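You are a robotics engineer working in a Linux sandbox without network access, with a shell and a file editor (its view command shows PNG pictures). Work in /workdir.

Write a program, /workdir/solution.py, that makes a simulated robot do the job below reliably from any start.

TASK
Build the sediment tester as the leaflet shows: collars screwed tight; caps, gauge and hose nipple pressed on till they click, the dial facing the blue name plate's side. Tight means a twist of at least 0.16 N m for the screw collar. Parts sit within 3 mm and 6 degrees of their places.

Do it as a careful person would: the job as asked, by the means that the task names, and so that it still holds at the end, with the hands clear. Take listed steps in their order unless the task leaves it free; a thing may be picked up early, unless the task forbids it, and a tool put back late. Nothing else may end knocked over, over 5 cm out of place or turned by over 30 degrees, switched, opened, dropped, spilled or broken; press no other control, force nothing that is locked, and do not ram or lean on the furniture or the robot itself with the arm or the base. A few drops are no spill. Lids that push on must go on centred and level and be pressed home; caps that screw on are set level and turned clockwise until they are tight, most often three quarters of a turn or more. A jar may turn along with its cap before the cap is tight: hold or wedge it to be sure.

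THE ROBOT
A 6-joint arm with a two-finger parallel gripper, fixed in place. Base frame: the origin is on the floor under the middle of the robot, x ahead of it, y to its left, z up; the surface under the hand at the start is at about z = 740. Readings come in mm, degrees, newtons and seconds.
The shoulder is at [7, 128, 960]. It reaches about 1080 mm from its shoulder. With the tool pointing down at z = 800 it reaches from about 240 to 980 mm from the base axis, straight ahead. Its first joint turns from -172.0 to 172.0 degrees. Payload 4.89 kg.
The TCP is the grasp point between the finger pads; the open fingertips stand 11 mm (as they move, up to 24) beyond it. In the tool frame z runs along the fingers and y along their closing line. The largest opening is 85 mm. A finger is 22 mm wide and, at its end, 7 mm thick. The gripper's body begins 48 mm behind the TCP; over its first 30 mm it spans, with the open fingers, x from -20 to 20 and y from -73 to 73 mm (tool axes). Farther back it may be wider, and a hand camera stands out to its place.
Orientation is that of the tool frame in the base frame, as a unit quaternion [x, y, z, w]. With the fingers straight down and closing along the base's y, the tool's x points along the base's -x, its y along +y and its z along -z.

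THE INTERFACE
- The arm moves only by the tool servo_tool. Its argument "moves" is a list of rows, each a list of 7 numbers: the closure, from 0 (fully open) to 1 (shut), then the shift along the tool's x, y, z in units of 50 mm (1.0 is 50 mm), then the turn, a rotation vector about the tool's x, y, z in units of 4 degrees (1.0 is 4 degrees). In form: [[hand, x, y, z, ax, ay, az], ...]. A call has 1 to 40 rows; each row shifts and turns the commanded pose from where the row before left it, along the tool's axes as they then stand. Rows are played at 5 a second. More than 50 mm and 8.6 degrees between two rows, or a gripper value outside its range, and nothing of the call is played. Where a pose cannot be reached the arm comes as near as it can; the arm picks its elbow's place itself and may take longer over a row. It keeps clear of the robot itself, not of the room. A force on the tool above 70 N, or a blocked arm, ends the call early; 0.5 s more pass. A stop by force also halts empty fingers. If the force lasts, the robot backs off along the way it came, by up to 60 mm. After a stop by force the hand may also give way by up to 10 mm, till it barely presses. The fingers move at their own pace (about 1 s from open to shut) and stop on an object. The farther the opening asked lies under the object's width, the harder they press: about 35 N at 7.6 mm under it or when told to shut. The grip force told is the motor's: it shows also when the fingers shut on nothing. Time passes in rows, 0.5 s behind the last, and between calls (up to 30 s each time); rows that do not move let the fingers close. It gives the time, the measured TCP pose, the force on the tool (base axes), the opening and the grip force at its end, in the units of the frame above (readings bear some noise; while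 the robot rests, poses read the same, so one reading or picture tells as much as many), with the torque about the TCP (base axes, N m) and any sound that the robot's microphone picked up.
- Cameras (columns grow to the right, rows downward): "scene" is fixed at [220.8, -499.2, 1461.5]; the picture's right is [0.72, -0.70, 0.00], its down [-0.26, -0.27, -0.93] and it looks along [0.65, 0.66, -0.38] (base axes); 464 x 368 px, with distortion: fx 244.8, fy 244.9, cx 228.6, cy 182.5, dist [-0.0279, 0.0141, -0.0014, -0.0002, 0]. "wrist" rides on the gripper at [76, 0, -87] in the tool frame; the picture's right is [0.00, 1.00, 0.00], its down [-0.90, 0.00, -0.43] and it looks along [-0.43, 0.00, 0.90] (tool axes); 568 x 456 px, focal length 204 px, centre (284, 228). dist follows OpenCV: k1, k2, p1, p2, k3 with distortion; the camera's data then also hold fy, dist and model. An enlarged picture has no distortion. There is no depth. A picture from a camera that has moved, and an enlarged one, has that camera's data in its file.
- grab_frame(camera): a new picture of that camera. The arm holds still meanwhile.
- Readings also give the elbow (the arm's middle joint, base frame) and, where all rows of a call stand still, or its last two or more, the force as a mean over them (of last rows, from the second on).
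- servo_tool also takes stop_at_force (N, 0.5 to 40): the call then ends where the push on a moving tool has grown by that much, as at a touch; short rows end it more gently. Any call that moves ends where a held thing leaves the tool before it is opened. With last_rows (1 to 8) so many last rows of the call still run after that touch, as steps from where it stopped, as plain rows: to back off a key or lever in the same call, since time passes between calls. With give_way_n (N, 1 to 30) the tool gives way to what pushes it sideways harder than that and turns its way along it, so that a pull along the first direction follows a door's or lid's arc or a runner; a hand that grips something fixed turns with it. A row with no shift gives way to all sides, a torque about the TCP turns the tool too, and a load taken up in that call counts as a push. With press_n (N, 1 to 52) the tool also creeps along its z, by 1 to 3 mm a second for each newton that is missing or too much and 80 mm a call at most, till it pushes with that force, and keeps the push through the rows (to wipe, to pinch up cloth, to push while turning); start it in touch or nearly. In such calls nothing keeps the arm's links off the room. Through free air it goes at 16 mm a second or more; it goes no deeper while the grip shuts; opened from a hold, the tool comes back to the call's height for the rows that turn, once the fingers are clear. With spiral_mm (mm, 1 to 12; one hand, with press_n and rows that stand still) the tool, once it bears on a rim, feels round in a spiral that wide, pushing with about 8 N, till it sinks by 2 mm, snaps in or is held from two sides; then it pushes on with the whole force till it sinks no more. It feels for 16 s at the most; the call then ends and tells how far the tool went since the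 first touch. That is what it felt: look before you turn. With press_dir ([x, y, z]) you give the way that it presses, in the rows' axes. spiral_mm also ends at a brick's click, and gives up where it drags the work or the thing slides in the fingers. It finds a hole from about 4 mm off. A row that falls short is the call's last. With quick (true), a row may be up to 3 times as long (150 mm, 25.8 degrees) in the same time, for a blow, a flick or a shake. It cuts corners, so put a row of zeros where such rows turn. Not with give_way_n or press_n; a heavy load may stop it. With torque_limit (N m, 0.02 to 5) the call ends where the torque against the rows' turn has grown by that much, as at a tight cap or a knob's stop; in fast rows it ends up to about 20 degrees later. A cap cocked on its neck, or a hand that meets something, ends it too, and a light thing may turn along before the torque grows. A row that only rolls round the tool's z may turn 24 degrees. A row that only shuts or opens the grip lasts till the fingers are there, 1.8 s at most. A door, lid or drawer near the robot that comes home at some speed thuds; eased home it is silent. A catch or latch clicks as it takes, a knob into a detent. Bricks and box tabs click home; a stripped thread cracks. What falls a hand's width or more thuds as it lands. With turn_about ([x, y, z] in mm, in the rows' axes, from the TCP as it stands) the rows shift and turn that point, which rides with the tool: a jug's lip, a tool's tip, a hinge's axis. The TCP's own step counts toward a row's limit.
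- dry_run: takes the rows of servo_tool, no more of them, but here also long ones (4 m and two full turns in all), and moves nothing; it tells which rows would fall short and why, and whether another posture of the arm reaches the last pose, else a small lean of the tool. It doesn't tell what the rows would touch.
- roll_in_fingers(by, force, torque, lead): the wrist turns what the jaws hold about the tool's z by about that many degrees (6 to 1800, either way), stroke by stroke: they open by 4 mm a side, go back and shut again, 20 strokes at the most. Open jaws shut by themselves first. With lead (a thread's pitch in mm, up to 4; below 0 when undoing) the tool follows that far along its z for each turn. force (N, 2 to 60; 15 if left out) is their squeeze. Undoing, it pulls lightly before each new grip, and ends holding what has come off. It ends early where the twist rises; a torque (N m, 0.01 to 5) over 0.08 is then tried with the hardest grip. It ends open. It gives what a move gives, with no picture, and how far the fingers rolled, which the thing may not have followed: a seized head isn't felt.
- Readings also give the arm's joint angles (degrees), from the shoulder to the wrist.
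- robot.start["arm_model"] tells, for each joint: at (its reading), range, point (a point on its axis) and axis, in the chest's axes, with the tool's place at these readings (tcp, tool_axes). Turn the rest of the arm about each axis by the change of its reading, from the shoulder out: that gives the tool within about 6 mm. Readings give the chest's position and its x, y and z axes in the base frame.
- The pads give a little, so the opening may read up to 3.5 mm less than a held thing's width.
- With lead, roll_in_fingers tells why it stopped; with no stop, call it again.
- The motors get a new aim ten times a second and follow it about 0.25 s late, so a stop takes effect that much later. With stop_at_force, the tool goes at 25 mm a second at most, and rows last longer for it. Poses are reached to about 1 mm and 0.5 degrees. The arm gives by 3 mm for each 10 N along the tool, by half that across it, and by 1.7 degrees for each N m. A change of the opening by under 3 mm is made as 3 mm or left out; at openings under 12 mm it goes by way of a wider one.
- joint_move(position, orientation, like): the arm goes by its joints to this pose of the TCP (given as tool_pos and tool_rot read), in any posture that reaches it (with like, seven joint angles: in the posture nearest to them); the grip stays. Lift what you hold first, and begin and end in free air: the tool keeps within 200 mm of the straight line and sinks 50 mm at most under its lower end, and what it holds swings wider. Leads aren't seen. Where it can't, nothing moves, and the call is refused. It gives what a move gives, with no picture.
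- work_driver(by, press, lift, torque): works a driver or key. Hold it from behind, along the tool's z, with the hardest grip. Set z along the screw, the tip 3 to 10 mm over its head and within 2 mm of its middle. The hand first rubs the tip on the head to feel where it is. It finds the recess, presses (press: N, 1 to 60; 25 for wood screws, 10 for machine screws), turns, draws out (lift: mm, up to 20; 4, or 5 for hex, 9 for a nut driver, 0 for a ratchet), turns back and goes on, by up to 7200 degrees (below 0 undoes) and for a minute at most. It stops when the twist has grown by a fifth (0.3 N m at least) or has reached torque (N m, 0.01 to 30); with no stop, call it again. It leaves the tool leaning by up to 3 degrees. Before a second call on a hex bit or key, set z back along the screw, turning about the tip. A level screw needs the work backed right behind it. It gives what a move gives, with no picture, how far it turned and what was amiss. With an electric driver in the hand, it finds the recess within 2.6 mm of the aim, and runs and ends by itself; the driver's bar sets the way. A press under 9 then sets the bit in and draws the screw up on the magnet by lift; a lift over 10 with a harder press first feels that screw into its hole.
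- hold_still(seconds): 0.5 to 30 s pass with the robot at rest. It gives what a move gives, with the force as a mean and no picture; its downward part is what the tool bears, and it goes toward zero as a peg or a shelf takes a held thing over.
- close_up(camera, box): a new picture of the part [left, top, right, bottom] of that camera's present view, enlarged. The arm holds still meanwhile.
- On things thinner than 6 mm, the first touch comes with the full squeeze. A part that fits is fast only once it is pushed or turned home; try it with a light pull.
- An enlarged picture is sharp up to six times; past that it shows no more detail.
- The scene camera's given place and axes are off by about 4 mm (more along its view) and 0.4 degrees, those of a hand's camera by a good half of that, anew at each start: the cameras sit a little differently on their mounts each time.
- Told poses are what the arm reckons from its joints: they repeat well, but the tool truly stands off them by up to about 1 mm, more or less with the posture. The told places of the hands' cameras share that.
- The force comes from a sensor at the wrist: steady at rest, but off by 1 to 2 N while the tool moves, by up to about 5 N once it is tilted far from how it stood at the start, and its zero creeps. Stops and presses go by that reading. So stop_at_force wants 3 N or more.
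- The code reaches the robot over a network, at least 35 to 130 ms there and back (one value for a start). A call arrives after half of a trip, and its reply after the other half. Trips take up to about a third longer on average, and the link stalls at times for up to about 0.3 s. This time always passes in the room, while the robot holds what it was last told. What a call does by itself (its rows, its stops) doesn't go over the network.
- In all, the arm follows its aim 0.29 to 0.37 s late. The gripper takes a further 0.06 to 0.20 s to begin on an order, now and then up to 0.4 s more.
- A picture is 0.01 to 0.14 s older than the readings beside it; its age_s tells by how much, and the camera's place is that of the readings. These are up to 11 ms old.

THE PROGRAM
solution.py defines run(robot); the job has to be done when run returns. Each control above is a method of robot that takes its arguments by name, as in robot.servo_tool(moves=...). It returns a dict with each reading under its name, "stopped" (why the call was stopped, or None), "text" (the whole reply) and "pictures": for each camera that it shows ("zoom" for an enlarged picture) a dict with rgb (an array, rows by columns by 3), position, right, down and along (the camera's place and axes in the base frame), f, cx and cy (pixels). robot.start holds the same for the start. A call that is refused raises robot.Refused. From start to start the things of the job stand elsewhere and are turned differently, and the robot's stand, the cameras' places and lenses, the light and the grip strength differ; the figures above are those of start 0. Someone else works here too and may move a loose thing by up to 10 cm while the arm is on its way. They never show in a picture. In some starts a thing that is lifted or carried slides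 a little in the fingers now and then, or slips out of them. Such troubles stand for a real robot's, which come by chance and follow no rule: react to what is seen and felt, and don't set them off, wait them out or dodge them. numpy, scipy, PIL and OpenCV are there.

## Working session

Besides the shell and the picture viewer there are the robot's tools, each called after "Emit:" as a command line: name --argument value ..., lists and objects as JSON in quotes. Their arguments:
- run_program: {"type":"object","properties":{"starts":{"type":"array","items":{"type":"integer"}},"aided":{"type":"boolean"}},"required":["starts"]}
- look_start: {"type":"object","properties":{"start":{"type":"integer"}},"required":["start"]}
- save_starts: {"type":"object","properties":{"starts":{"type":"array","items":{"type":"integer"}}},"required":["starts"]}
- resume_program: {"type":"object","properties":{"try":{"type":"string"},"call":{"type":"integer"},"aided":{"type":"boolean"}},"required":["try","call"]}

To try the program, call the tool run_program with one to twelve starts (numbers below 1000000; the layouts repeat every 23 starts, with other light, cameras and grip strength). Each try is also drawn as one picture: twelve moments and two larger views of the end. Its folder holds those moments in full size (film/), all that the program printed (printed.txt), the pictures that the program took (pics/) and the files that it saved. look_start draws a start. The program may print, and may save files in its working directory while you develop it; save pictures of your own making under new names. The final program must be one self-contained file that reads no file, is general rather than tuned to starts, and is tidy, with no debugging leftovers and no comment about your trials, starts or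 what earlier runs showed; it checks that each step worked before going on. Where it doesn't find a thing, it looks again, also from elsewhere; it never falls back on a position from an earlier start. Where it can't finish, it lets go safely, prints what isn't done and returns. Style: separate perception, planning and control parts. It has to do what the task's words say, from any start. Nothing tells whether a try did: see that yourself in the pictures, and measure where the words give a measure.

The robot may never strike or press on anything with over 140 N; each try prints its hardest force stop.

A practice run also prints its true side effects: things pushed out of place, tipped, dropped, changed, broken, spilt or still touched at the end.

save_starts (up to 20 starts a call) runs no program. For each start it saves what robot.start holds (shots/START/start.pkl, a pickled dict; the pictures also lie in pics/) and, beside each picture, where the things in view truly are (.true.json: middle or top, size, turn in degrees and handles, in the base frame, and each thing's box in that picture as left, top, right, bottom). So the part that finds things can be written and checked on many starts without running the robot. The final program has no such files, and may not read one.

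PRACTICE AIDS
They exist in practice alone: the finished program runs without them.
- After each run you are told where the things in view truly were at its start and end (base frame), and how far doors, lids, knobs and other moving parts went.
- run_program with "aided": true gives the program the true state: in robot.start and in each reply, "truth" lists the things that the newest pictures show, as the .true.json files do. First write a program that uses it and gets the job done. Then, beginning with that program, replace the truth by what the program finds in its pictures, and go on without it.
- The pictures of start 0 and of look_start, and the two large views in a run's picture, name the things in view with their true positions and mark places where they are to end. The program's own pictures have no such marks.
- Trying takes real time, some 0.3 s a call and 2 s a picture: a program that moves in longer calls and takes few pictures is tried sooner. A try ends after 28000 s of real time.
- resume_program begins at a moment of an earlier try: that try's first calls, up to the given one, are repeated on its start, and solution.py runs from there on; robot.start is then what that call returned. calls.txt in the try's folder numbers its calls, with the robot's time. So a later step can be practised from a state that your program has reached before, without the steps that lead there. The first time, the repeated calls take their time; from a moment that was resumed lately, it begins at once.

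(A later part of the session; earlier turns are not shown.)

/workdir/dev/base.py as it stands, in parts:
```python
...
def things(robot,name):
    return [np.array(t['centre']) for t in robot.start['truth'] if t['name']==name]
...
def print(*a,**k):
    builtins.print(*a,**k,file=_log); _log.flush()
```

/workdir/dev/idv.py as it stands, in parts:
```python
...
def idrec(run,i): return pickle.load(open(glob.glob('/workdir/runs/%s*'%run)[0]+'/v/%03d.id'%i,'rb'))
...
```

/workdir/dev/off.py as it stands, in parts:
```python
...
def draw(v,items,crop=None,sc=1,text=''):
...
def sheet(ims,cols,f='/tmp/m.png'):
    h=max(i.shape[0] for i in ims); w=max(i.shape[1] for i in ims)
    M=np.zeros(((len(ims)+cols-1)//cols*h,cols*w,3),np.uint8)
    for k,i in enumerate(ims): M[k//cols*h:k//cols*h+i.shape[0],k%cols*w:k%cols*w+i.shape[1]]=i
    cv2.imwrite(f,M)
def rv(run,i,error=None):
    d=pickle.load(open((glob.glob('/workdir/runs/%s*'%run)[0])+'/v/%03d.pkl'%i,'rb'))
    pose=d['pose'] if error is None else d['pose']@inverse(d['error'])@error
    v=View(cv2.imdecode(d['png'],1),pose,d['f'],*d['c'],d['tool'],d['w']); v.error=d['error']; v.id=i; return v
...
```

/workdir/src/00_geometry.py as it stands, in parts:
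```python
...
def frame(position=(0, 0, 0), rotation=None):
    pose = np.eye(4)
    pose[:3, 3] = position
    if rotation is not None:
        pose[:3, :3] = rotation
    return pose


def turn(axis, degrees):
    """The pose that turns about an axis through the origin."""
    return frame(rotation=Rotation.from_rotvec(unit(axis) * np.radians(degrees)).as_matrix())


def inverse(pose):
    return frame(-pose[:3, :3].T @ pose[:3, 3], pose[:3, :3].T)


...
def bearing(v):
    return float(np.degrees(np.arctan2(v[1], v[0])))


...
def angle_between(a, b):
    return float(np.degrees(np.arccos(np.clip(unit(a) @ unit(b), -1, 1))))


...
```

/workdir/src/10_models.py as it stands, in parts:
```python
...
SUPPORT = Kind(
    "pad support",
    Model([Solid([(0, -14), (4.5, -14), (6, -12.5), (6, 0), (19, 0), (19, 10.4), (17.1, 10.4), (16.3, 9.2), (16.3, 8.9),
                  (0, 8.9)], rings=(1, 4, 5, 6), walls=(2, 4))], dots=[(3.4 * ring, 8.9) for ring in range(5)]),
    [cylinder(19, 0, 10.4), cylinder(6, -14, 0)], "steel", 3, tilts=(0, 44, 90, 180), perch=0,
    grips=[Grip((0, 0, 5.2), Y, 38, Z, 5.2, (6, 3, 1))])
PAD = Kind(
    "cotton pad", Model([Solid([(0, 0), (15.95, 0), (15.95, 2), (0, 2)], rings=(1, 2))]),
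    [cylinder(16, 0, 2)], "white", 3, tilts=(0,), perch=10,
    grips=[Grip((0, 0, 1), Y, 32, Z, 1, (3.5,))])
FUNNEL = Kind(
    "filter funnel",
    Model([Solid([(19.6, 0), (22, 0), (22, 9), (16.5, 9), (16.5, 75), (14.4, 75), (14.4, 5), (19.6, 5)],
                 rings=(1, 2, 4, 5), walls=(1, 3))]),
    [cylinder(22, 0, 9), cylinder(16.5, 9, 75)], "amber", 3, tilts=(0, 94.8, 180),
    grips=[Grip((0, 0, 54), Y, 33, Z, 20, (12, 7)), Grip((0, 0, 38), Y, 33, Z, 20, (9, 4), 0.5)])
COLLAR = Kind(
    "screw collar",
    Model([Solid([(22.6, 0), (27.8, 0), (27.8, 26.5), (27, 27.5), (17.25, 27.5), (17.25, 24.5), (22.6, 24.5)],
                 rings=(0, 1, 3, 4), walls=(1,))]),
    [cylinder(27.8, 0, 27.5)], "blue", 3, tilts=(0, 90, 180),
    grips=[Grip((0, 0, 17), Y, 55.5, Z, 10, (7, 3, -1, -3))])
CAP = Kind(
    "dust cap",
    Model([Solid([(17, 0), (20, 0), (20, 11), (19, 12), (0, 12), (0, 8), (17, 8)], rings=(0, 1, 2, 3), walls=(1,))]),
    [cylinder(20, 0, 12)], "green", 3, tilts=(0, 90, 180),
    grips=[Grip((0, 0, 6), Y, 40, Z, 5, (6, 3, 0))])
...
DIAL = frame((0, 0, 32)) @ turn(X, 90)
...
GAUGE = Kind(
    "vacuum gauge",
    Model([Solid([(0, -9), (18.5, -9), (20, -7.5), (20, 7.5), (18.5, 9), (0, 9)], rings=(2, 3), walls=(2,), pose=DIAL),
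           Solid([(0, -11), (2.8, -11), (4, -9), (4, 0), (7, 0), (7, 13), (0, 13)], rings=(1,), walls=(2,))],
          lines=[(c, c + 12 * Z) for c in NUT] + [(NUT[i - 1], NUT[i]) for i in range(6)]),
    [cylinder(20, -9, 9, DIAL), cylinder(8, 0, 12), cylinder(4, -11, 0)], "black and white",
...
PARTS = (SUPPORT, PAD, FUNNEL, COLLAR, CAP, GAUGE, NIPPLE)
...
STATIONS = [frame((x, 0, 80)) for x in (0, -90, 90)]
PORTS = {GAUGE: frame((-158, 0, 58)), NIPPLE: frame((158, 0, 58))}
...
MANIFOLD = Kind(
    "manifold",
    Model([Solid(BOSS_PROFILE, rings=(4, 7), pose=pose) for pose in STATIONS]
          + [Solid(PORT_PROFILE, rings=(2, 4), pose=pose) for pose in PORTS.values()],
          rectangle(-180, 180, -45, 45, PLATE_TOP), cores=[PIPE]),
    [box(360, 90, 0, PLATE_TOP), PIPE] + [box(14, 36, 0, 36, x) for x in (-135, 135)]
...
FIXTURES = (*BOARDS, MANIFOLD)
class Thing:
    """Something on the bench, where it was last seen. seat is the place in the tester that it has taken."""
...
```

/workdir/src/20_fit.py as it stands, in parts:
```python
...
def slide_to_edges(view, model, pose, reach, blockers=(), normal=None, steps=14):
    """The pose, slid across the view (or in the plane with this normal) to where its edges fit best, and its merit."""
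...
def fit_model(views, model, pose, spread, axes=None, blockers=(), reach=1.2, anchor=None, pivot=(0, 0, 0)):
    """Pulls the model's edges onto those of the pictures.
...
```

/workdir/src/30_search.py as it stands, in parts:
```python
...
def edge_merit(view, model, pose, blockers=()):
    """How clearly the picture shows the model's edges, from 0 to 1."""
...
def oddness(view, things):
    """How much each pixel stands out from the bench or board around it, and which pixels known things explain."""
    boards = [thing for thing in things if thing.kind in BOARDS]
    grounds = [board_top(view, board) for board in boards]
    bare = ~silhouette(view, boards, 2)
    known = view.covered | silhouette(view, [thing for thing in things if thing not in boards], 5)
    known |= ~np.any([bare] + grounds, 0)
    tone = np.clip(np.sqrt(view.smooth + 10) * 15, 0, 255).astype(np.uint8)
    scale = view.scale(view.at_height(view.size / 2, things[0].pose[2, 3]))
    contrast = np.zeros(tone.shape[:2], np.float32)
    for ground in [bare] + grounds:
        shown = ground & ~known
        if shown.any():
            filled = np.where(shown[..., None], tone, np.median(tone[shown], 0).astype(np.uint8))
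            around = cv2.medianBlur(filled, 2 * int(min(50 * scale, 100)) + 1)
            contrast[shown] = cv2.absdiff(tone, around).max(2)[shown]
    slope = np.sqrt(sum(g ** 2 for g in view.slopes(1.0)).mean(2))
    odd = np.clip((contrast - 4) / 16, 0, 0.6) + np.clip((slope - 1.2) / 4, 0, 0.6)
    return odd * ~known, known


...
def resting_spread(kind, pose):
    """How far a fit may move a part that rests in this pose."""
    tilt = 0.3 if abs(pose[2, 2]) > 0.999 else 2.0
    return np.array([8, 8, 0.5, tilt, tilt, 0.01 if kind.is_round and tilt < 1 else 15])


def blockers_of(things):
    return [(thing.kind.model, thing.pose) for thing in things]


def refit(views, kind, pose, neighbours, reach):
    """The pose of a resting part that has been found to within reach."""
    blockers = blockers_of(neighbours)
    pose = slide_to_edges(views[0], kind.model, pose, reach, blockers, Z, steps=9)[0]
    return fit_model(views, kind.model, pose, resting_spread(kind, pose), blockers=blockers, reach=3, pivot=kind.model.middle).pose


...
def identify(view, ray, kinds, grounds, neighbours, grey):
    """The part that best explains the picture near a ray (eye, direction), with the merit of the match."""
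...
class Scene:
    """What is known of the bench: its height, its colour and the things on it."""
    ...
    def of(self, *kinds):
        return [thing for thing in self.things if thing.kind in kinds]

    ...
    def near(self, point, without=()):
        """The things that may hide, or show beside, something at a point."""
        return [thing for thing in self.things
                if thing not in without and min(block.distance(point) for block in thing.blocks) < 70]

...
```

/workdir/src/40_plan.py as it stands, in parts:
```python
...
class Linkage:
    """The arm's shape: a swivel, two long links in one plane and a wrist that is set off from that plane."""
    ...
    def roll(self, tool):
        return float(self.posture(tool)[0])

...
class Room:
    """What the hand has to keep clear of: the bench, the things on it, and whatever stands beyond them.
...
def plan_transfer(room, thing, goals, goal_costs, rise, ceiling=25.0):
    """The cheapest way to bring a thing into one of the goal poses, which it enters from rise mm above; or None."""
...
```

```bash
cd /workdir && cat src/60_survey.py; cat dev/debug.py dev/off.py dev/idv.py dev/sv.py; cat /tmp/e.py; ls runs shots
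```

```text
# =============================================================================
# The job
# =============================================================================

class Surveyor:
    """Takes the camera round the bench and keeps the scene up to date."""

    HEIGHT, FIELD = 415.0, 640.0
    LIKELY, CERTAIN = 0.35, 0.6

    def __init__(self, pilot):
        self.pilot, self.camera, self.scene = pilot, pilot.camera, pilot.scene
        self.bare, self.dismissed = np.zeros((0, 3)), []

    def overview(self, point, height=HEIGHT):
        """A picture of the bench around a point, or None where the arm cannot get."""
        point = np.array([point[0], point[1], self.scene.bench])
        yaws = bearing(point - self.pilot.linkage.base) + np.array([-15, 0, 15])
        for slant in (10, 18, 26, 34):
            if self.pilot.go_to_see(point, height / np.cos(np.radians(slant)), [slant], yaws=yaws):
                return self.camera.view(point, self.FIELD * height / self.HEIGHT)
        return None

    def find_fixtures(self):
        """Sweeps over the bench, from the middle outward, till both boards and the manifold are found."""
        base, scene = self.pilot.linkage.base, self.scene
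        for radius, swing in itertools.product((700, 520), (0, 22, 44, -22, 66, -44, 88)):
            view = self.overview(base + radius * heading(swing))
            for guess in find_fixtures(view, scene, 0.35) if view else []:
                view = self.overview(guess.middle)
                for thing in find_fixtures(view, scene, 0.44) if view else []:
                    if norm(thing.middle - guess.middle) < 50:
                        scene.things.append(thing)
                        scene.grey = bench_grey(view) if scene.grey is None or thing.kind is MANIFOLD else scene.grey
            if not scene.missing(FIXTURES):
                return
        raise Trouble("cannot find the " + " or the ".join(kind.name for kind in scene.missing(FIXTURES)))

    def examine(self, ray, colour, without=()):
        """Enlarges the view along a ray. Returns the likeliest part there, its merit and the picture."""
        scene, (eye, way) = self.scene, ray
        point = eye + way * (scene.bench + 25 - eye[2]) / way[2]
        kinds = [kind for kind in PARTS if (kind.colour == colour if colour in HUES else kind.colour not in HUES)]
        view = self.camera.view(point, 130)
        return (*identify(view, ray, kinds, scene.grounds(*ray), scene.near(point, without), scene.grey), view)

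    def confirm(self, thing, first_view):
        """Whether a doubtful part shows at the same place from another side; the two views then fix its pose."""
        scene, middle = self.scene, thing.middle
        seen_along = bearing(middle - first_view.eye)
        open_side = sum((unit(flat(other.middle - middle)) for other in scene.near(middle, [thing])), np.zeros(3))
        yaws = [yaw for yaw in range(0, 360, 15) if abs(wrap(yaw - seen_along)) > 45 and heading(yaw) @ open_side >= 0]
        if not self.pilot.go_to_see(middle, 230, (25, 10), yaws=yaws):
            return True
        eye = carry(self.pilot.arm.pose, self.camera.mount[:3, 3])
        found, merit, view = self.examine((eye, middle - eye), thing.kind.colour, [thing])
        if merit < self.LIKELY or found.kind is not thing.kind or (norm(found.middle - middle) > 5 and merit < self.CERTAIN):
            return False
        thing.pose = refit([view, first_view], thing.kind, found.pose, scene.near(middle, [thing]), 1.0)
        return True

    def scan(self, point, kinds=PARTS, height=HEIGHT, enough=99):
        """Looks around a point for missing parts of these kinds, till it has found enough."""
        scene, view = self.scene, self.overview(point, height)
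        if view is None:
            return
        for fixture in scene.of(*FIXTURES):
            if norm(fixture.pose[:2, 3] - point[:2]) < 100:
                level = placed(fixture.pose, [*fixture.pose[:2, 3], scene.bench])
                fixture.pose = fit_model([view], fixture.kind.model, level, LEVEL_FIT, reach=6).pose
        tried, doubtful, misses = list(self.dismissed), [], 0
        while misses < 3 and enough:
            colours = [kind.colour if kind.colour in HUES else None for kind in scene.missing(kinds)]
            spots = [(view.at_height(pixel, scene.bench + 20), pixel, colour)
                     for pixel, colour in find_spots(view, scene.things, scene.bench) if colour in colours]
            spots = [s for s in spots if norm((s[0] - point)[:2]) < 0.62 * height and all(norm(s[0] - t) > 15 for t in tried)]
            if not spots:
                break
            spot, pixel, colour = spots[0]
            tried.append(spot)
            thing, merit, close_view = self.examine((view.eye, view.rays(pixel)), colour)
            if merit > self.LIKELY and scene.missing([thing.kind]) and scene.has_room_for(thing):
                scene.things.append(thing)
                enough -= thing.kind in kinds
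                if merit < self.CERTAIN and colour is None:
                    doubtful.append((thing, close_view, spot))
            else:
                misses += 1
        self.bare = np.vstack([self.bare, find_bare_bench(view, scene.things, scene.bench)])
        for thing, close_view, spot in doubtful:
            if not self.confirm(thing, close_view):
                scene.things.remove(thing)
                self.dismissed.append(spot)

    def calibrate(self):
        """Finds the error of the camera's told pose, and the bench's height, from views all round a pad."""
        pilot, scene = self.pilot, self.scene
        for attempt in range(5):
            self.scan(scene.of(PAD_BOARD)[0].middle + 30 * attempt * heading(120 * attempt), [PAD], enough=1)
            if not scene.of(PAD):
                continue
            pad = scene.of(PAD)[0]
            outward, views = bearing(pad.middle - pilot.linkage.base), []
            for yaw, lean, slant in ((0, 25, 28), (0, -25, 25), (-90, 0, 0), (-90, 0, 36), (0, 0, 0), (80, 0, 36), (80, 0, 0)):
                if pilot.go_to_see(pad.middle, 175, [slant], yaws=outward + yaw + np.array([-15, 0, 15]), lean=lean):
                    views.append(self.camera.view(pad.middle, 65))
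            error, pose, misfit = camera_error(views, PAD.model, pad.pose)
            scene.things = scene.of(*FIXTURES)
            bench = pose[2, 3] - PAD.perch - BOARD_TOP
            if misfit < 1.5 and abs(bench - scene.bench) < 6:
                self.camera.error, scene.bench = self.camera.error @ error, bench
                return
        raise Trouble("cannot calibrate the camera on a pad")

    def find_parts(self, kinds=PARTS):
        """Looks over the boards and the manifold, then all round them, till no part of these kinds is missing."""
        scene, self.dismissed = self.scene, []
        for reach, height in ((0, self.HEIGHT), (150, 340), (260, self.HEIGHT)):
            for kind, side in itertools.product(FIXTURES, (0, 90, 180, 270) if reach else (0,)):
                if scene.missing(kinds):
                    self.scan(carry(scene.of(kind)[0].pose, reach * heading(side)), height=height)

    def survey(self):
        self.find_fixtures()
        self.calibrate()
        self.find_parts()


# ---- development hooks ----
import pickle, os, builtins, time
_log = open('log.txt', 'a')
np.set_printoptions(precision=2, suppress=True, linewidth=170)
def log(*a):
    builtins.print(*a, file=_log); _log.flush()
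_KEYS = ('t','tool_pos','tool_rot','wrist_force','wrist_torque','grip_width','finger_force','joint angles','elbow',"joints allow a turn about the tool's z of",'chest position','chest axes','mean force')
_calls = [0]; _views = [0]
_note = Arm.note
def _n(self, r):
    _note(self, r)
    extra = [l[:150] for l in r['text'].split('\n') if l.split(':')[0] not in _KEYS]
    log('   #%d t%.0f' % (_calls[0], r['t']), self.position, 'F', np.round(self.force, 1), 'Tz', r['wrist_torque'][2], 'w', r['grip_width'], r['finger_force'], *extra)
    return r
Arm.note = _n
_view = Camera.view
def _v(self, *a, **k):
    v = _view(self, *a, **k); _views[0] += 1; v.id = _views[0]
    os.makedirs('v', exist_ok=True)
    pickle.dump(dict(png=cv2.imencode('.png', v.rgb)[1], pose=v.pose, f=v.f, c=v.centre + .5, tool=v.tool, w=v.opening, error=self.error, call=_calls[0]), open('v/%03d.pkl' % v.id, 'wb'))
    log('   view', v.id)
    return v
Camera.view = _v
class Spy:
    def __init__(s, r): s._r = r
    def __getattr__(s, n):
        f = getattr(s._r, n)
        if n in ('start', 'Refused'): return f
        def g(**k):
            _calls[0] += 1
            return f(**k)
        return g
def scene_zoom(robot, P, k, name):
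    s = robot._scene if hasattr(robot, '_scene') else None
def truth(robot, name):
    return [t for t in robot.start.get('truth', []) if t['name'] == name]
def brief(t):
    if t is None: return None
    return '%s %s tilt %.0f dir %.0f' % (t.kind.name, np.round(t.middle, 1), t.tilt, bearing(t.pose[:3, 2] if t.tilt > 5 else t.pose[:3, 0]))
_identify = identify
_idn = [0]
def identify(view, ray, kinds, grounds, *more):
    t0 = time.process_time(); t, m = _identify(view, ray, kinds, grounds, *more)
    log('IDENT v%d' % view.id, brief(t), 'merit %.2f' % m, '%.1fs' % (time.process_time() - t0))
    pickle.dump(dict(ray=ray, kinds=[k.name for k in kinds], grounds=grounds, merit=m, found=t and (t.kind.name, t.pose)), open('v/%03d.id' % view.id, 'wb'))
    return t, m
_ff = find_fixture
def find_fixture(view, kind, bench):
    t, m = _ff(view, kind, bench); log('FIX v%d' % view.id, kind.name, brief(t), '%.2f' % m); return t, m
_ce = camera_error
def camera_error(views, model, pose):
    e, p, m = _ce(views, model, pose); log('CAL', len(views), e[:3, 3], rotation_between(np.eye(4), e), p[:3, 3], m); return e, p, m
def dump(scene, name, **more):
    pickle.dump(dict(bench=scene.bench, grey=scene.grey, things=[(t.kind.name, t.pose, t.seat) for t in scene.things], **more), open(name + '.pkl', 'wb'))
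import sys,glob,pickle,json
G={}
exec(compile(''.join(open(f).read() for f in sorted(glob.glob('/workdir/src/*.py'))),'solution','exec'),G)
globals().update(G)
np.set_printoptions(precision=2,suppress=True,linewidth=150)
def oldview(n,d='runs/006_start0',dt=(1.5,-.8,3.1)):
    p=pickle.load(open(f'/workdir/{d}/{n}.pkl','rb')); t,R=p['tool']
    return View(p['rgb'],frame(p['position']+R@np.array(dt),np.column_stack([p['right'],p['down'],p['along']])),p['f'],p['cx'],p['cy'],frame(t,R),p['w'])
def draw(v,items,crop=None,sc=1,text=''):
    im=(255*(v.rgb[:,:,::-1]/255.)**.7).astype(np.uint8).copy()
    if sc!=1: im=cv2.resize(im,None,fx=sc,fy=sc,interpolation=cv2.INTER_CUBIC if sc>1 else cv2.INTER_AREA)
    for m,T in items:
        P,_=visible_edges(v,m,T)
        for u in (v.project(carry(T,P))+.5)*sc-.5:
            cv2.circle(im,tuple(np.round(u*8).astype(int)),6,(0,0,255),-1,cv2.LINE_AA,3)
    if text: cv2.putText(im,text,(3,13),0,.45,(0,255,255))
    return im
def sheet(ims,cols,f='/tmp/m.png'):
    h=max(i.shape[0] for i in ims); w=max(i.shape[1] for i in ims)
    M=np.zeros(((len(ims)+cols-1)//cols*h,cols*w,3),np.uint8)
    for k,i in enumerate(ims): M[k//cols*h:k//cols*h+i.shape[0],k%cols*w:k%cols*w+i.shape[1]]=i
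    cv2.imwrite(f,M)
def rv(run,i,error=None):
    d=pickle.load(open((glob.glob('/workdir/runs/%s*'%run)[0])+'/v/%03d.pkl'%i,'rb'))
    pose=d['pose'] if error is None else d['pose']@inverse(d['error'])@error
    v=View(cv2.imdecode(d['png'],1),pose,d['f'],*d['c'],d['tool'],d['w']); v.error=d['error']; v.id=i; return v
def survey(s):
    out=[]
    for f in sorted(glob.glob(f'/workdir/runs/005_start{s}/pics/*zoom.png')):
        p=json.load(open(f[:-4]+'.json')); told=Camera.told_pose(p)
        mount=frame((76,0,-87),np.column_stack([[0,1,0],[-.9035,0,-.4286],[-.4286,0,.9035]]))
        out.append(View(cv2.imread(f)[:,:,::-1].copy(),told,p['f'],p['cx'],p['cy'],told@inverse(mount),85))
    return out
import sys; sys.path.insert(0,'/workdir/dev')
from off import *
K={k.name:k for k in PARTS+FIXTURES}
def idrec(run,i): return pickle.load(open(glob.glob('/workdir/runs/%s*'%run)[0]+'/v/%03d.id'%i,'rb'))
def crop(v,im,P,r=45):
    u=v.project(P); h=int(r*v.scale(P)); im=cv2.getRectSubPix(im,(2*h,2*h),(float(u[0]),float(u[1]))); return cv2.resize(im,(240,240),interpolation=cv2.INTER_AREA)
if __name__=='__main__':
    ims=[]
    for a in sys.argv[1:]:
        run,ids=a.split(':')
        for i in map(int,ids.split(',')):
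            v=rv(run,i); d=idrec(run,i); k=K[d['found'][0]]; T=d['found'][1]
            im=crop(v,draw(v,[(k.model,T)]),carry(T,k.model.middle)); cv2.putText(im,'%d %s %.2f'%(i,k.name[-7:],d['merit']),(3,13),0,.45,(0,255,255)); ims.append(im)
    sheet(ims,6)
import sys; sys.path.insert(0,'/workdir/dev')
from off import *
run=sys.argv[1]; sc=float(sys.argv[2]); cols=int(sys.argv[3])
ids=[]
for a in sys.argv[4:]:
    ids+= list(range(int(a.split('-')[0]),int(a.split('-')[1])+1)) if '-' in a else [int(a)]
sheet([draw(rv(run,i),[],sc=sc,text=str(i)) for i in ids],cols)
def run(robot):
    t0=time.time()
    pilot=Pilot(Spy(robot),Scene()); s=Surveyor(pilot)
    pilot.arm.follow([placed(pilot.arm.aim,[*pilot.arm.position[:2],1070])])
    try: s.survey()
    except Trouble as e: print('TROUBLE',e)
    dump(pilot.scene,'scene',bare=s.bare,error=pilot.camera.error)
    print('missing',[k.name for k in pilot.scene.missing()],'views',_views[0],'calls',_calls[0],'bench %.1f'%pilot.scene.bench,'real %.0f cpu %.0f'%(time.time()-t0,time.process_time()), time.strftime('%H:%M:%S'))
runs:
002_start1
004_start0
005_start0
005_start1
005_start10
005_start11
005_start2
005_start3
005_start4
005_start5
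005_start6
005_start7
005_start8
005_start9
006_start0
007_start0
008_start3
009_start3
010_start3
011_start0
012_start0
013_start0
014_start0
015_start0
016_start0
017_start0
018_start0
019_start0
020_start0
021_start0
021_start12
021_start3
021_start6
022_start0
022_start1
022_start10
022_start11
022_start13
022_start2
022_start4
022_start5
022_start6
022_start7
022_start8
022_start9
023_start1

shots:
0
1
10
11
12
13
14
15
16
17
18
19
2
20
21
22
3
4
5
6
7
8
9
```

```bash
cd /workdir && ls runs/023_start1 runs/020_start0 runs/019_start0 runs/006_start0 | head -120; cat dev/exp.py; sed -n 1,200p runs/023_start1/printed.txt | head -30; grep -v '^   ' runs/023_start1/log.txt
```

```text
runs/006_start0:
calls.txt
col_side.pkl
col_side.png
col_top.pkl
col_top.png
film
film.png
fun_side.pkl
fun_side.png
fun_top.pkl
fun_top.png
g_side.pkl
g_side.png
g_top.pkl
g_top.png
gp_side.pkl
gp_side.png
gp_top.pkl
gp_top.png
grip0.pkl
grip0.png
grip100.pkl
grip100.png
grip25.pkl
grip25.png
grip50.pkl
grip50.png
grip75.pkl
grip75.png
log.txt
man_top.pkl
man_top.png
n_side.pkl
n_side.png
n_top.pkl
n_top.png
pad_side.pkl
pad_side.png
pad_top.pkl
pad_top.png
pics
pp_top.pkl
pp_top.png
printed.txt
solution.py
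st_side.pkl
st_side.png
st_top.pkl
st_top.png
sup_side.pkl
sup_side.png
sup_top.pkl
sup_top.png
supt_side.pkl
supt_side.png
supt_top.pkl
supt_top.png

runs/019_start0:
calls.txt
film
film.png
log.txt
pics
printed.txt
solution.py

runs/020_start0:
calls.txt
film
film.png
log.txt
pics
printed.txt
solution.py
v

runs/023_start1:
calls.txt
film
film.png
log.txt
pics
printed.txt
scene.pkl
solution.py
v

E0=np.array([[0.999995, -0.003204, 0.000723, 0.089233], [0.003209, 0.999972, -0.006817, -1.189532], [-0.000701, 0.006819, 0.999977, 1.766632], [0.0, 0.0, 0.0, 1.0]])
UP=np.array([3,3,2,.01,.01,.01])
def setup(robot):
    global arm,cam,R,M
    R=Spy(robot); arm=Arm(R)
    if 'wrist' not in robot.start['pictures']:
        robot.start['pictures']=robot.grab_frame(camera='wrist')['pictures']
    cam=Camera(R,arm); cam.error=E0
    if arm.opening<84: arm.closure=1.0 if arm.reply['finger_force']>5 else 1-arm.opening/85
    M=frame((603.2,293.4,741.2))@turn(Z,58.94)
def over(g,z=990):
    arm.follow([placed(arm.aim,[*arm.position[:2],max(z,arm.position[2])]),placed(g,[*g[:2,3],max(z,g[2,3])]),g],rest=2)
def locate(m,T,yaw,h=0,width=70,spread=UP,blockers=()):
    c=carry(T,[0,0,h]); vs=[]
    for k,(d,sl) in enumerate(((150,0),(160,35))):
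        g=cam.tool_for(c,d,yaw,0,sl)
        if k==0: over(g)
        else: arm.follow([g],rest=2)
        vs.append(cam.view(c,width))
    T,_=slide_to_edges(vs[0],m,T,6,normal=Z)
    f=fit_model(vs,m,T,spread,blockers=blockers); log('LOC',f.pose[:3,3],f.pose[:3,2],f.support); return f.pose
def pick(m,T,yaw,w,tipz,ask=None,extra=14):
    g=tool_down(carry(T,[0,0,tipz])+Z*fingertip(w),yaw)
    arm.grip(w+extra)
    over(shifted(g,30*Z),900); arm.follow([shifted(g,5*Z)],step=15); arm.settle(g,np.array([0,0,20.]),.3)
    arm.grip(0 if ask is None else ask); log('GRIP',arm.opening)
    H=inverse(arm.pose)@T
    arm.follow([shifted(arm.aim,20*Z)],step=8,rest=0); arm.follow([shifted(arm.aim,60*Z)])
    return inhand(m,H)
def inhand(m,H,h=0):
    T=arm.pose@H; v=cam.view(carry(T,m.skin.mean(0)),np.ptp(m.skin,axis=0).max()*1.3+10); T=v.tool@H
    f=fit_model([v],m,T,np.array([2,.5,1.5,1,4,.01]),axes=arm.pose)
    H2=inverse(v.tool)@f.pose; log('HAND',H[:3,3],'->',H2[:3,3],H2[:3,2],f.support); return H2
def tool_for(H,P,yaw):
    g=tool_down((0,0,0),yaw); a=(g@H)[:3,2]
    g=frame(rotation=Rotation.align_vectors([Z],[a])[0].as_matrix())@g
    return placed(g,P-carry(g,H[:3,3]))
def put(m,H,P,yaw,above,below=3,force=4):
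    g=tool_for(H,P,yaw); over(shifted(g,(above+25)*Z),1010)
    H=inhand(m,H); g=tool_for(H,P,yaw)
    arm.follow([shifted(g,(above+2)*Z)],step=12); arm.settle(shifted(g,above*Z),H[:3,3])
    t=arm.touch(-(above+below)*Z,force); log('PUT',t,carry(arm.pose,H[:3,3])-P); return H
def letgo(w,up=50):
    arm.grip(w); arm.follow([shifted(arm.aim,up*Z)],step=20)
missing [] views 45 calls 66 bench 740.0 real 168 cpu 65 06:38:26
FIX v1 pad board pad board [940.7  22.6 750. ] tilt 0 dir 135 0.36
FIX v1 funnel board funnel board [929.3  34.  750. ] tilt 0 dir 135 0.62
FIX v1 manifold manifold [725.3 231.  784. ] tilt 0 dir -135 0.73
FIX v2 pad board None 0.00
FIX v2 funnel board funnel board [932.   32.7 750. ] tilt 0 dir 135 0.69
FIX v2 manifold manifold [726.5 230.4 784. ] tilt 0 dir -135 0.76
FIX v3 pad board pad board [840.6 123.9 750. ] tilt 0 dir 135 0.41
FIX v3 funnel board funnel board [930.3  33.8 750. ] tilt 0 dir 135 0.62
FIX v4 pad board None 0.00
FIX v5 pad board pad board [422.3 503.1 750. ] tilt 0 dir 45 0.58
FIX v6 pad board pad board [421.2 501.8 750. ] tilt 0 dir 44 0.58
IDENT v8 pad support [571.1 464.2 751.9] tilt 45 dir -38 merit 0.57 1.8s
IDENT v9 None merit 0.00 2.1s
IDENT v10 pad support [389.4 482.8 779.1] tilt 92 dir -92 merit 0.07 2.3s
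IDENT v11 pad support [513.8 654.7 752.2] tilt 0 dir 0 merit 1.07 1.7s
IDENT v12 cotton pad [374.2 455.5 771.3] tilt 0 dir -0 merit 0.88 2.2s
IDENT v13 pad support [573.  466.6 751.9] tilt 45 dir -38 merit 1.09 2.1s
CAL 7 [ 2.26 -0.08  0.08] [-0.26  0.08  0.09] [373.42 458.67 770.02] 0.5394498976226161
IDENT v22 dust cap [472.2 461.3 766. ] tilt 0 dir 0 merit 0.72 0.6s
IDENT v23 dust cap [424.6 509.8 766.1] tilt 0 dir -0 merit 0.68 0.6s
IDENT v24 dust cap [376.9 558.3 766.1] tilt 0 dir 0 merit 0.59 0.6s
IDENT v25 pad support [570.3 468.  751.9] tilt 45 dir -38 merit 0.86 2.1s
IDENT v26 pad support [537.7 569.5 751.9] tilt 45 dir 20 merit 0.54 1.9s
IDENT v27 pad support [561.  466.4 771.8] tilt 47 dir -37 merit 0.55 4.8s
IDENT v28 cotton pad [373.3 459.3 771.2] tilt 0 dir 0 merit 0.91 2.7s
IDENT v29 cotton pad [420.9 410.9 771.2] tilt 0 dir 0 merit 0.92 2.6s
IDENT v30 pad support [513.3 659.1 752.4] tilt 0 dir -0 merit 0.99 1.8s
IDENT v31 pad support [527.  578.7 751.9] tilt 43 dir -5 merit 0.24 1.9s
IDENT v32 cotton pad [325.6 507.8 771.2] tilt 0 dir 0 merit 0.86 2.8s
IDENT v33 pad support [362.4 457.6 751.9] tilt 44 dir -4 merit 0.35 4.3s
IDENT v34 pad support [538. 569. 752.] tilt 45 dir 20 merit 0.92 2.2s
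IDENT v36 screw collar [993.7 -24.  773.8] tilt 0 dir 0 merit 0.74 0.8s
IDENT v37 filter funnel [924.2 147.2 797.4] tilt 0 dir -0 merit 0.78 0.8s
IDENT v38 filter funnel [984.4  87.1 797.5] tilt 0 dir -0 merit 0.76 1.6s
IDENT v39 filter funnel [1044.7   26.9  797.5] tilt 0 dir -0 merit 0.72 1.4s
IDENT v40 screw collar [933.4  36.1 773.9] tilt 0 dir -0 merit 0.76 0.8s
IDENT v41 screw collar [873.2  96.1 773.9] tilt 0 dir -0 merit 0.73 0.9s
IDENT v42 hose nipple [828. -35. 749.] tilt 91 dir 146 merit 0.57 1.9s
IDENT v43 vacuum gauge [774.3   6.  748.9] tilt 90 dir 107 merit 0.48 2.0s
IDENT v44 hose nipple [827.5 -34.6 748.9] tilt 90 dir 146 merit 0.53 2.3s
IDENT v45 vacuum gauge [771.1   5.6 748.9] tilt 92 dir 93 merit 0.50 2.0s
```

View /workdir/start0/pics/000_scene.png

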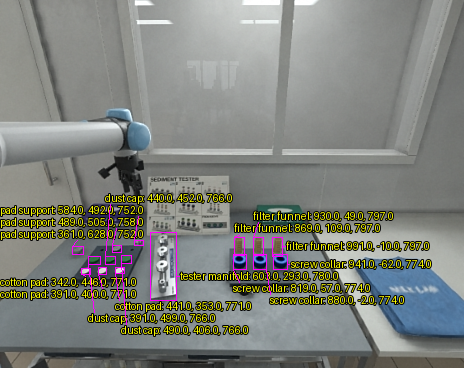

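```bash
cd /workdir && cat > dev/plan.py <<'EOF'
import sys,time; sys.path.insert(0,'/workdir/dev')
from off import *
K={k.name:k for k in PARTS+FIXTURES}
def load(run,name='scene'):
    d=pickle.load(open(glob.glob('/workdir/runs/%s*'%run)[0]+'/%s.pkl'%name,'rb'))
    s=Scene(); s.bench=d['bench']; s.grey=d['grey']
    for n,p,seat in d['things']:
        t=Thing(K[n],p); t.seat=seat; s.things.append(t)
    return s,d
def link(n): return Linkage(pickle.load(open('/workdir/shots/%d/start.pkl'%n,'rb')))
def desc(L,st):
    t=st.tool
    return 'lean %2.0f roll %4.0f open %.0f cost %.1f'%(angle_between(t[:3,2],-Z),L.roll(t),st.opening,st.cost)
if __name__=='__main__':
    s,d=load(sys.argv[1]); L=link(int(sys.argv[2]))
    M=s.of(MANIFOLD)[0].pose
    seats=[(k,M@st@frame(h*Z),r) for k,h,r in ((SUPPORT,0,30),(PAD,14,15),(FUNNEL,5.3,25),(COLLAR,-2,100),(CAP,72.3,25)) for st in STATIONS]+[(k,M@p,25) for k,p in PORTS.items()]
    for k,goal,rise in seats:
        t0=time.time()
        loose=[t for t in s.of(k) if not t.seat]
        t=loose[0]
        room=Room(L,s.bench,s.things,t)
        goals=goal@k.spins
        p=plan_transfer(room,t,goals,np.zeros(len(goals)),rise)
        print('%-14s'%k.name,np.round(t.middle),'tilt %.0f'%t.tilt,'%.1fs'%(time.time()-t0),p and ('held',np.round(p.held[:3,3],1),np.round(p.held[:3,2],2),desc(L,p.take),'|',desc(L,p.leave)))
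        t.pose=goal; t.seat=1
EOF
python3 dev/plan.py 023 1 | sed 's/array//g'
```

```text
pad support    [570. 468. 752.] tilt 45 6.1s ('held', ([ 6.3, -0. , 26.3]), ([-0.26,  0.  , -0.97]), 'lean 30 roll   55 open 52 cost 1.9', '|', 'lean 15 roll   -7 open 52 cost 1.8')
pad support    [538. 569. 752.] tilt 45 3.4s ('held', ([ 7. , -0. , 26.1]), ([-0.38,  0.  , -0.92]), 'lean 24 roll    0 open 52 cost 1.7', '|', 'lean 22 roll   -3 open 52 cost 2.5')
pad support    [513. 659. 752.] tilt 0 4.2s ('held', ([ 0. , -0. , 26.5]), ([-0.,  0., -1.]), 'lean  0 roll    1 open 52 cost 0.7', '|', 'lean  0 roll    3 open 52 cost 1.1')
cotton pad     [373. 459. 771.] tilt 0 9.5s ('held', ([ 0. , -0. , 20.5]), ([-0.,  0., -1.]), 'lean  0 roll   -3 open 46 cost 0.7', '|', 'lean  0 roll   -7 open 46 cost 3.1')
cotton pad     [421. 411. 771.] tilt 0 8.3s ('held', ([ 0. , -0. , 20.5]), ([-0.,  0., -1.]), 'lean  0 roll    5 open 46 cost 0.8', '|', 'lean  0 roll   -3 open 46 cost 3.1')
cotton pad     [326. 508. 771.] tilt 0 7.5s ('held', ([ 0. , -0. , 20.5]), ([-0.,  0., -1.]), 'lean  0 roll    4 open 46 cost 0.8', '|', 'lean  0 roll    3 open 46 cost 3.1')
filter funnel  [924. 147. 797.] tilt 0 0.3s ('held', ([ 0. , -0. , 64.9]), ([-0.,  0., -1.]), 'lean  0 roll    1 open 47 cost 0.8', '|', 'lean  0 roll   -7 open 47 cost 0.7')
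filter funnel  [984.  87. 797.] tilt 0 0.2s ('held', ([14. , -0. , 63.1]), ([-0.26,  0.  , -0.97]), 'lean 15 roll   -3 open 47 cost 0.9', '|', 'lean 15 roll   -3 open 47 cost 0.9')
filter funnel  [1045.   27.  797.] tilt 0 0.2s ('held', ([20.7, -0. , 60.8]), ([-0.38,  0.  , -0.92]), 'lean 23 roll   -6 open 47 cost 1.9', '|', 'lean 22 roll    4 open 47 cost 1.3')
screw collar   [994. -24. 774.] tilt 0 3.6s ('held', ([ 4.4, -0. , 39. ]), ([-0.26,  0.  , -0.97]), 'lean 15 roll    6 open 70 cost 1.0', '|', 'lean 15 roll   -7 open 70 cost 1.5')
screw collar   [933.  36. 774.] tilt 0 8.0s ('held', ([ 0. , -0. , 37.6]), ([-0.,  0., -1.]), 'lean  0 roll   -6 open 70 cost 0.7', '|', 'lean  0 roll   -3 open 70 cost 1.4')
screw collar   [873.  96. 774.] tilt 0 11.8s ('held', ([ 0. , -0. , 37.6]), ([-0.,  0., -1.]), 'lean  0 roll   -3 open 70 cost 0.7', '|', 'lean  0 roll    3 open 70 cost 1.4')
dust cap       [472. 461. 766.] tilt 0 2.2s ('held', ([ 0. , -0. , 25.1]), ([-0.,  0., -1.]), 'lean  0 roll    6 open 54 cost 1.4', '|', 'lean  0 roll   -7 open 54 cost 1.2')
dust cap       [425. 510. 766.] tilt 0 1.9s ('held', ([ 0. , -0. , 25.1]), ([-0.,  0., -1.]), 'lean  0 roll   -3 open 54 cost 1.4', '|', 'lean  0 roll   -3 open 54 cost 1.2')
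dust cap       [377. 558. 766.] tilt 0 1.6s ('held', ([ 0. , -0. , 25.1]), ([-0.,  0., -1.]), 'lean  0 roll    3 open 54 cost 1.4', '|', 'lean  0 roll    3 open 54 cost 1.2')
vacuum gauge   [771.   5. 749.] tilt 91 1.3s None
hose nipple    [828. -35. 749.] tilt 91 0.8s None
```

```bash
cd /workdir && cat > /tmp/a.py <<'EOF'
import sys; sys.path.insert(0,'/workdir/dev')
from plan import *
from idv import idrec
s,d=load('023')
g=s.of(GAUGE)[0]
ims=[]
for i in (43,45):
    v=rv('023',i); T=idrec('023',i)['found'][1]
    ims+= [draw(v,[(GAUGE.model,T)]),draw(v,[(GAUGE.model,g.pose)])]
sheet(ims,2)
EOF
python3 /tmp/a.py
```

```text
(no output)
```

View /tmp/m.png

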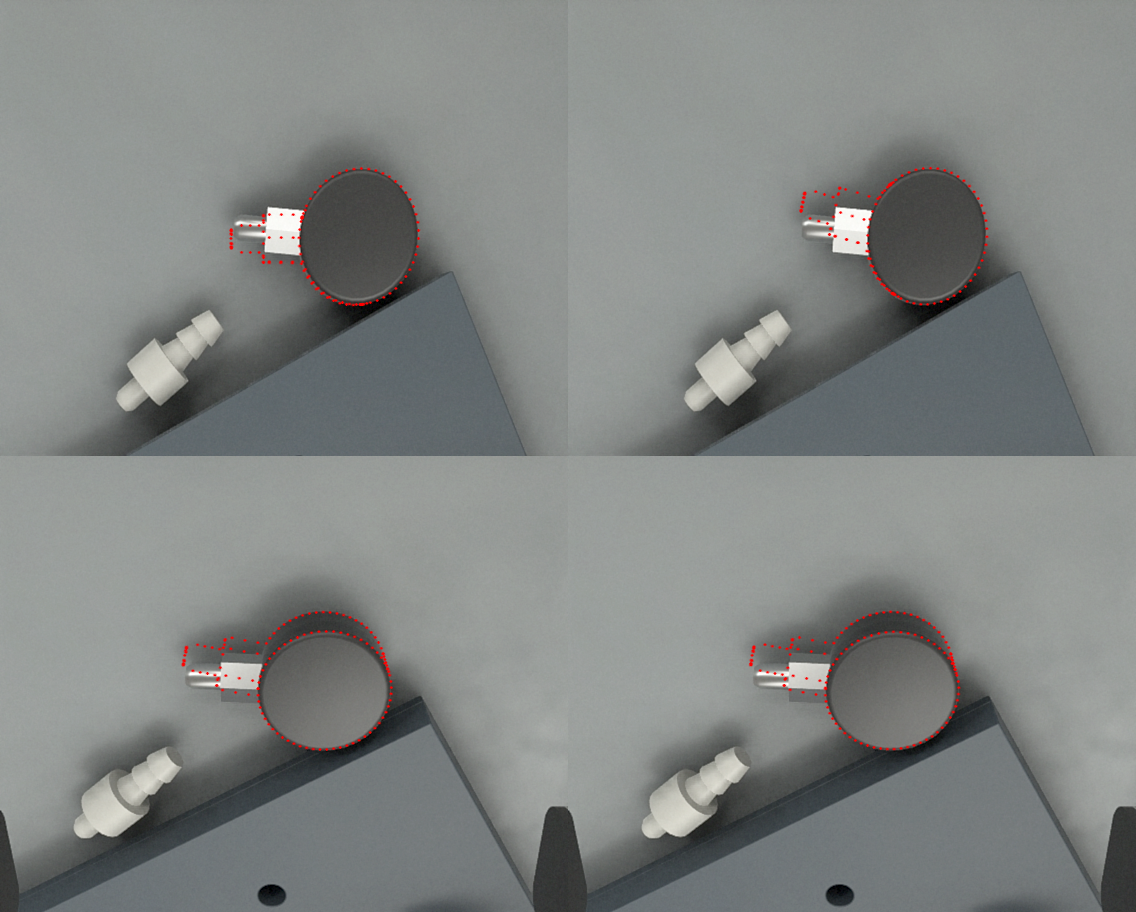

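```bash
cd /workdir && python3 - <<'EOF'
import re
def sub(f,a,b,n=1):
    s=open(f).read(); assert s.count(a)>=1,(f,a); open(f,'w').write(s.replace(a,b) if n==0 else s.replace(a,b,n))
sub('src/30_search.py','''def refit(views, kind, pose, neighbours, reach):
    """The pose of a resting part that has been found to within reach."""
    blockers = blockers_of(neighbours)
    pose = slide_to_edges(views[0], kind.model, pose, reach, blockers, Z, steps=9)[0]
    return fit_model(views, kind.model, pose, resting_spread(kind, pose), blockers=blockers, reach=3, pivot=kind.model.middle).pose
''','''def fit_part(views, kind, pose, spread, blockers=(), axes=None):
    """A part's pose from a good guess. A gauge's round body leaves open where its stem points, so that is tried out."""
    pose = fit_model(views, kind.model, pose, spread, axes, blockers, reach=3, pivot=kind.model.middle).pose
    if kind is GAUGE:
        swung = [pose @ DIAL @ turn(Z, angle) @ inverse(DIAL) for angle in np.arange(-24, 25, 2)]
        pose = max(swung, key=lambda guess: edge_merit(views[0], kind.model, guess, blockers))
        pose = fit_model(views, kind.model, pose, spread, axes, blockers, pivot=kind.model.middle).pose
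    return pose


def refit(views, kind, pose, neighbours, reach):
    """The pose of a resting part that has been found to within reach."""
    blockers = blockers_of(neighbours)
    pose = slide_to_edges(views[0], kind.model, pose, reach, blockers, Z, steps=9)[0]
    return fit_part(views, kind, pose, resting_spread(kind, pose), blockers)
''')
sub('src/30_search.py',"if thing not in boards], 5)","if thing not in boards], 8)")
EOF
cat > /tmp/a.py <<'EOF'
import sys; sys.path.insert(0,'/workdir/dev')
from plan import *
from idv import idrec
s,d=load('023')
g=s.of(GAUGE)[0]
ims=[]
for i in (43,45):
    v=rv('023',i); r=idrec('023',i)
    t0=time.time()
    t,m=identify(v,r['ray'],[GAUGE],r['grounds'],s.near(g.middle,[g]),s.grey)
    print(t.middle,t.tilt,bearing(t.pose[:3,2]),m,time.time()-t0)
    ims+= [draw(v,[(GAUGE.model,t.pose)],sc=.7)]
sheet(ims,2)
EOF
python3 /tmp/a.py
```

```text
[773.36   5.89 748.82] 89.15183456754406 102.03839164519839 0.5070220011105282 1.3990283012390137
[772.54   5.73 748.86] 91.71188961408555 100.22438719935187 0.5443179323453955 1.430325984954834
```

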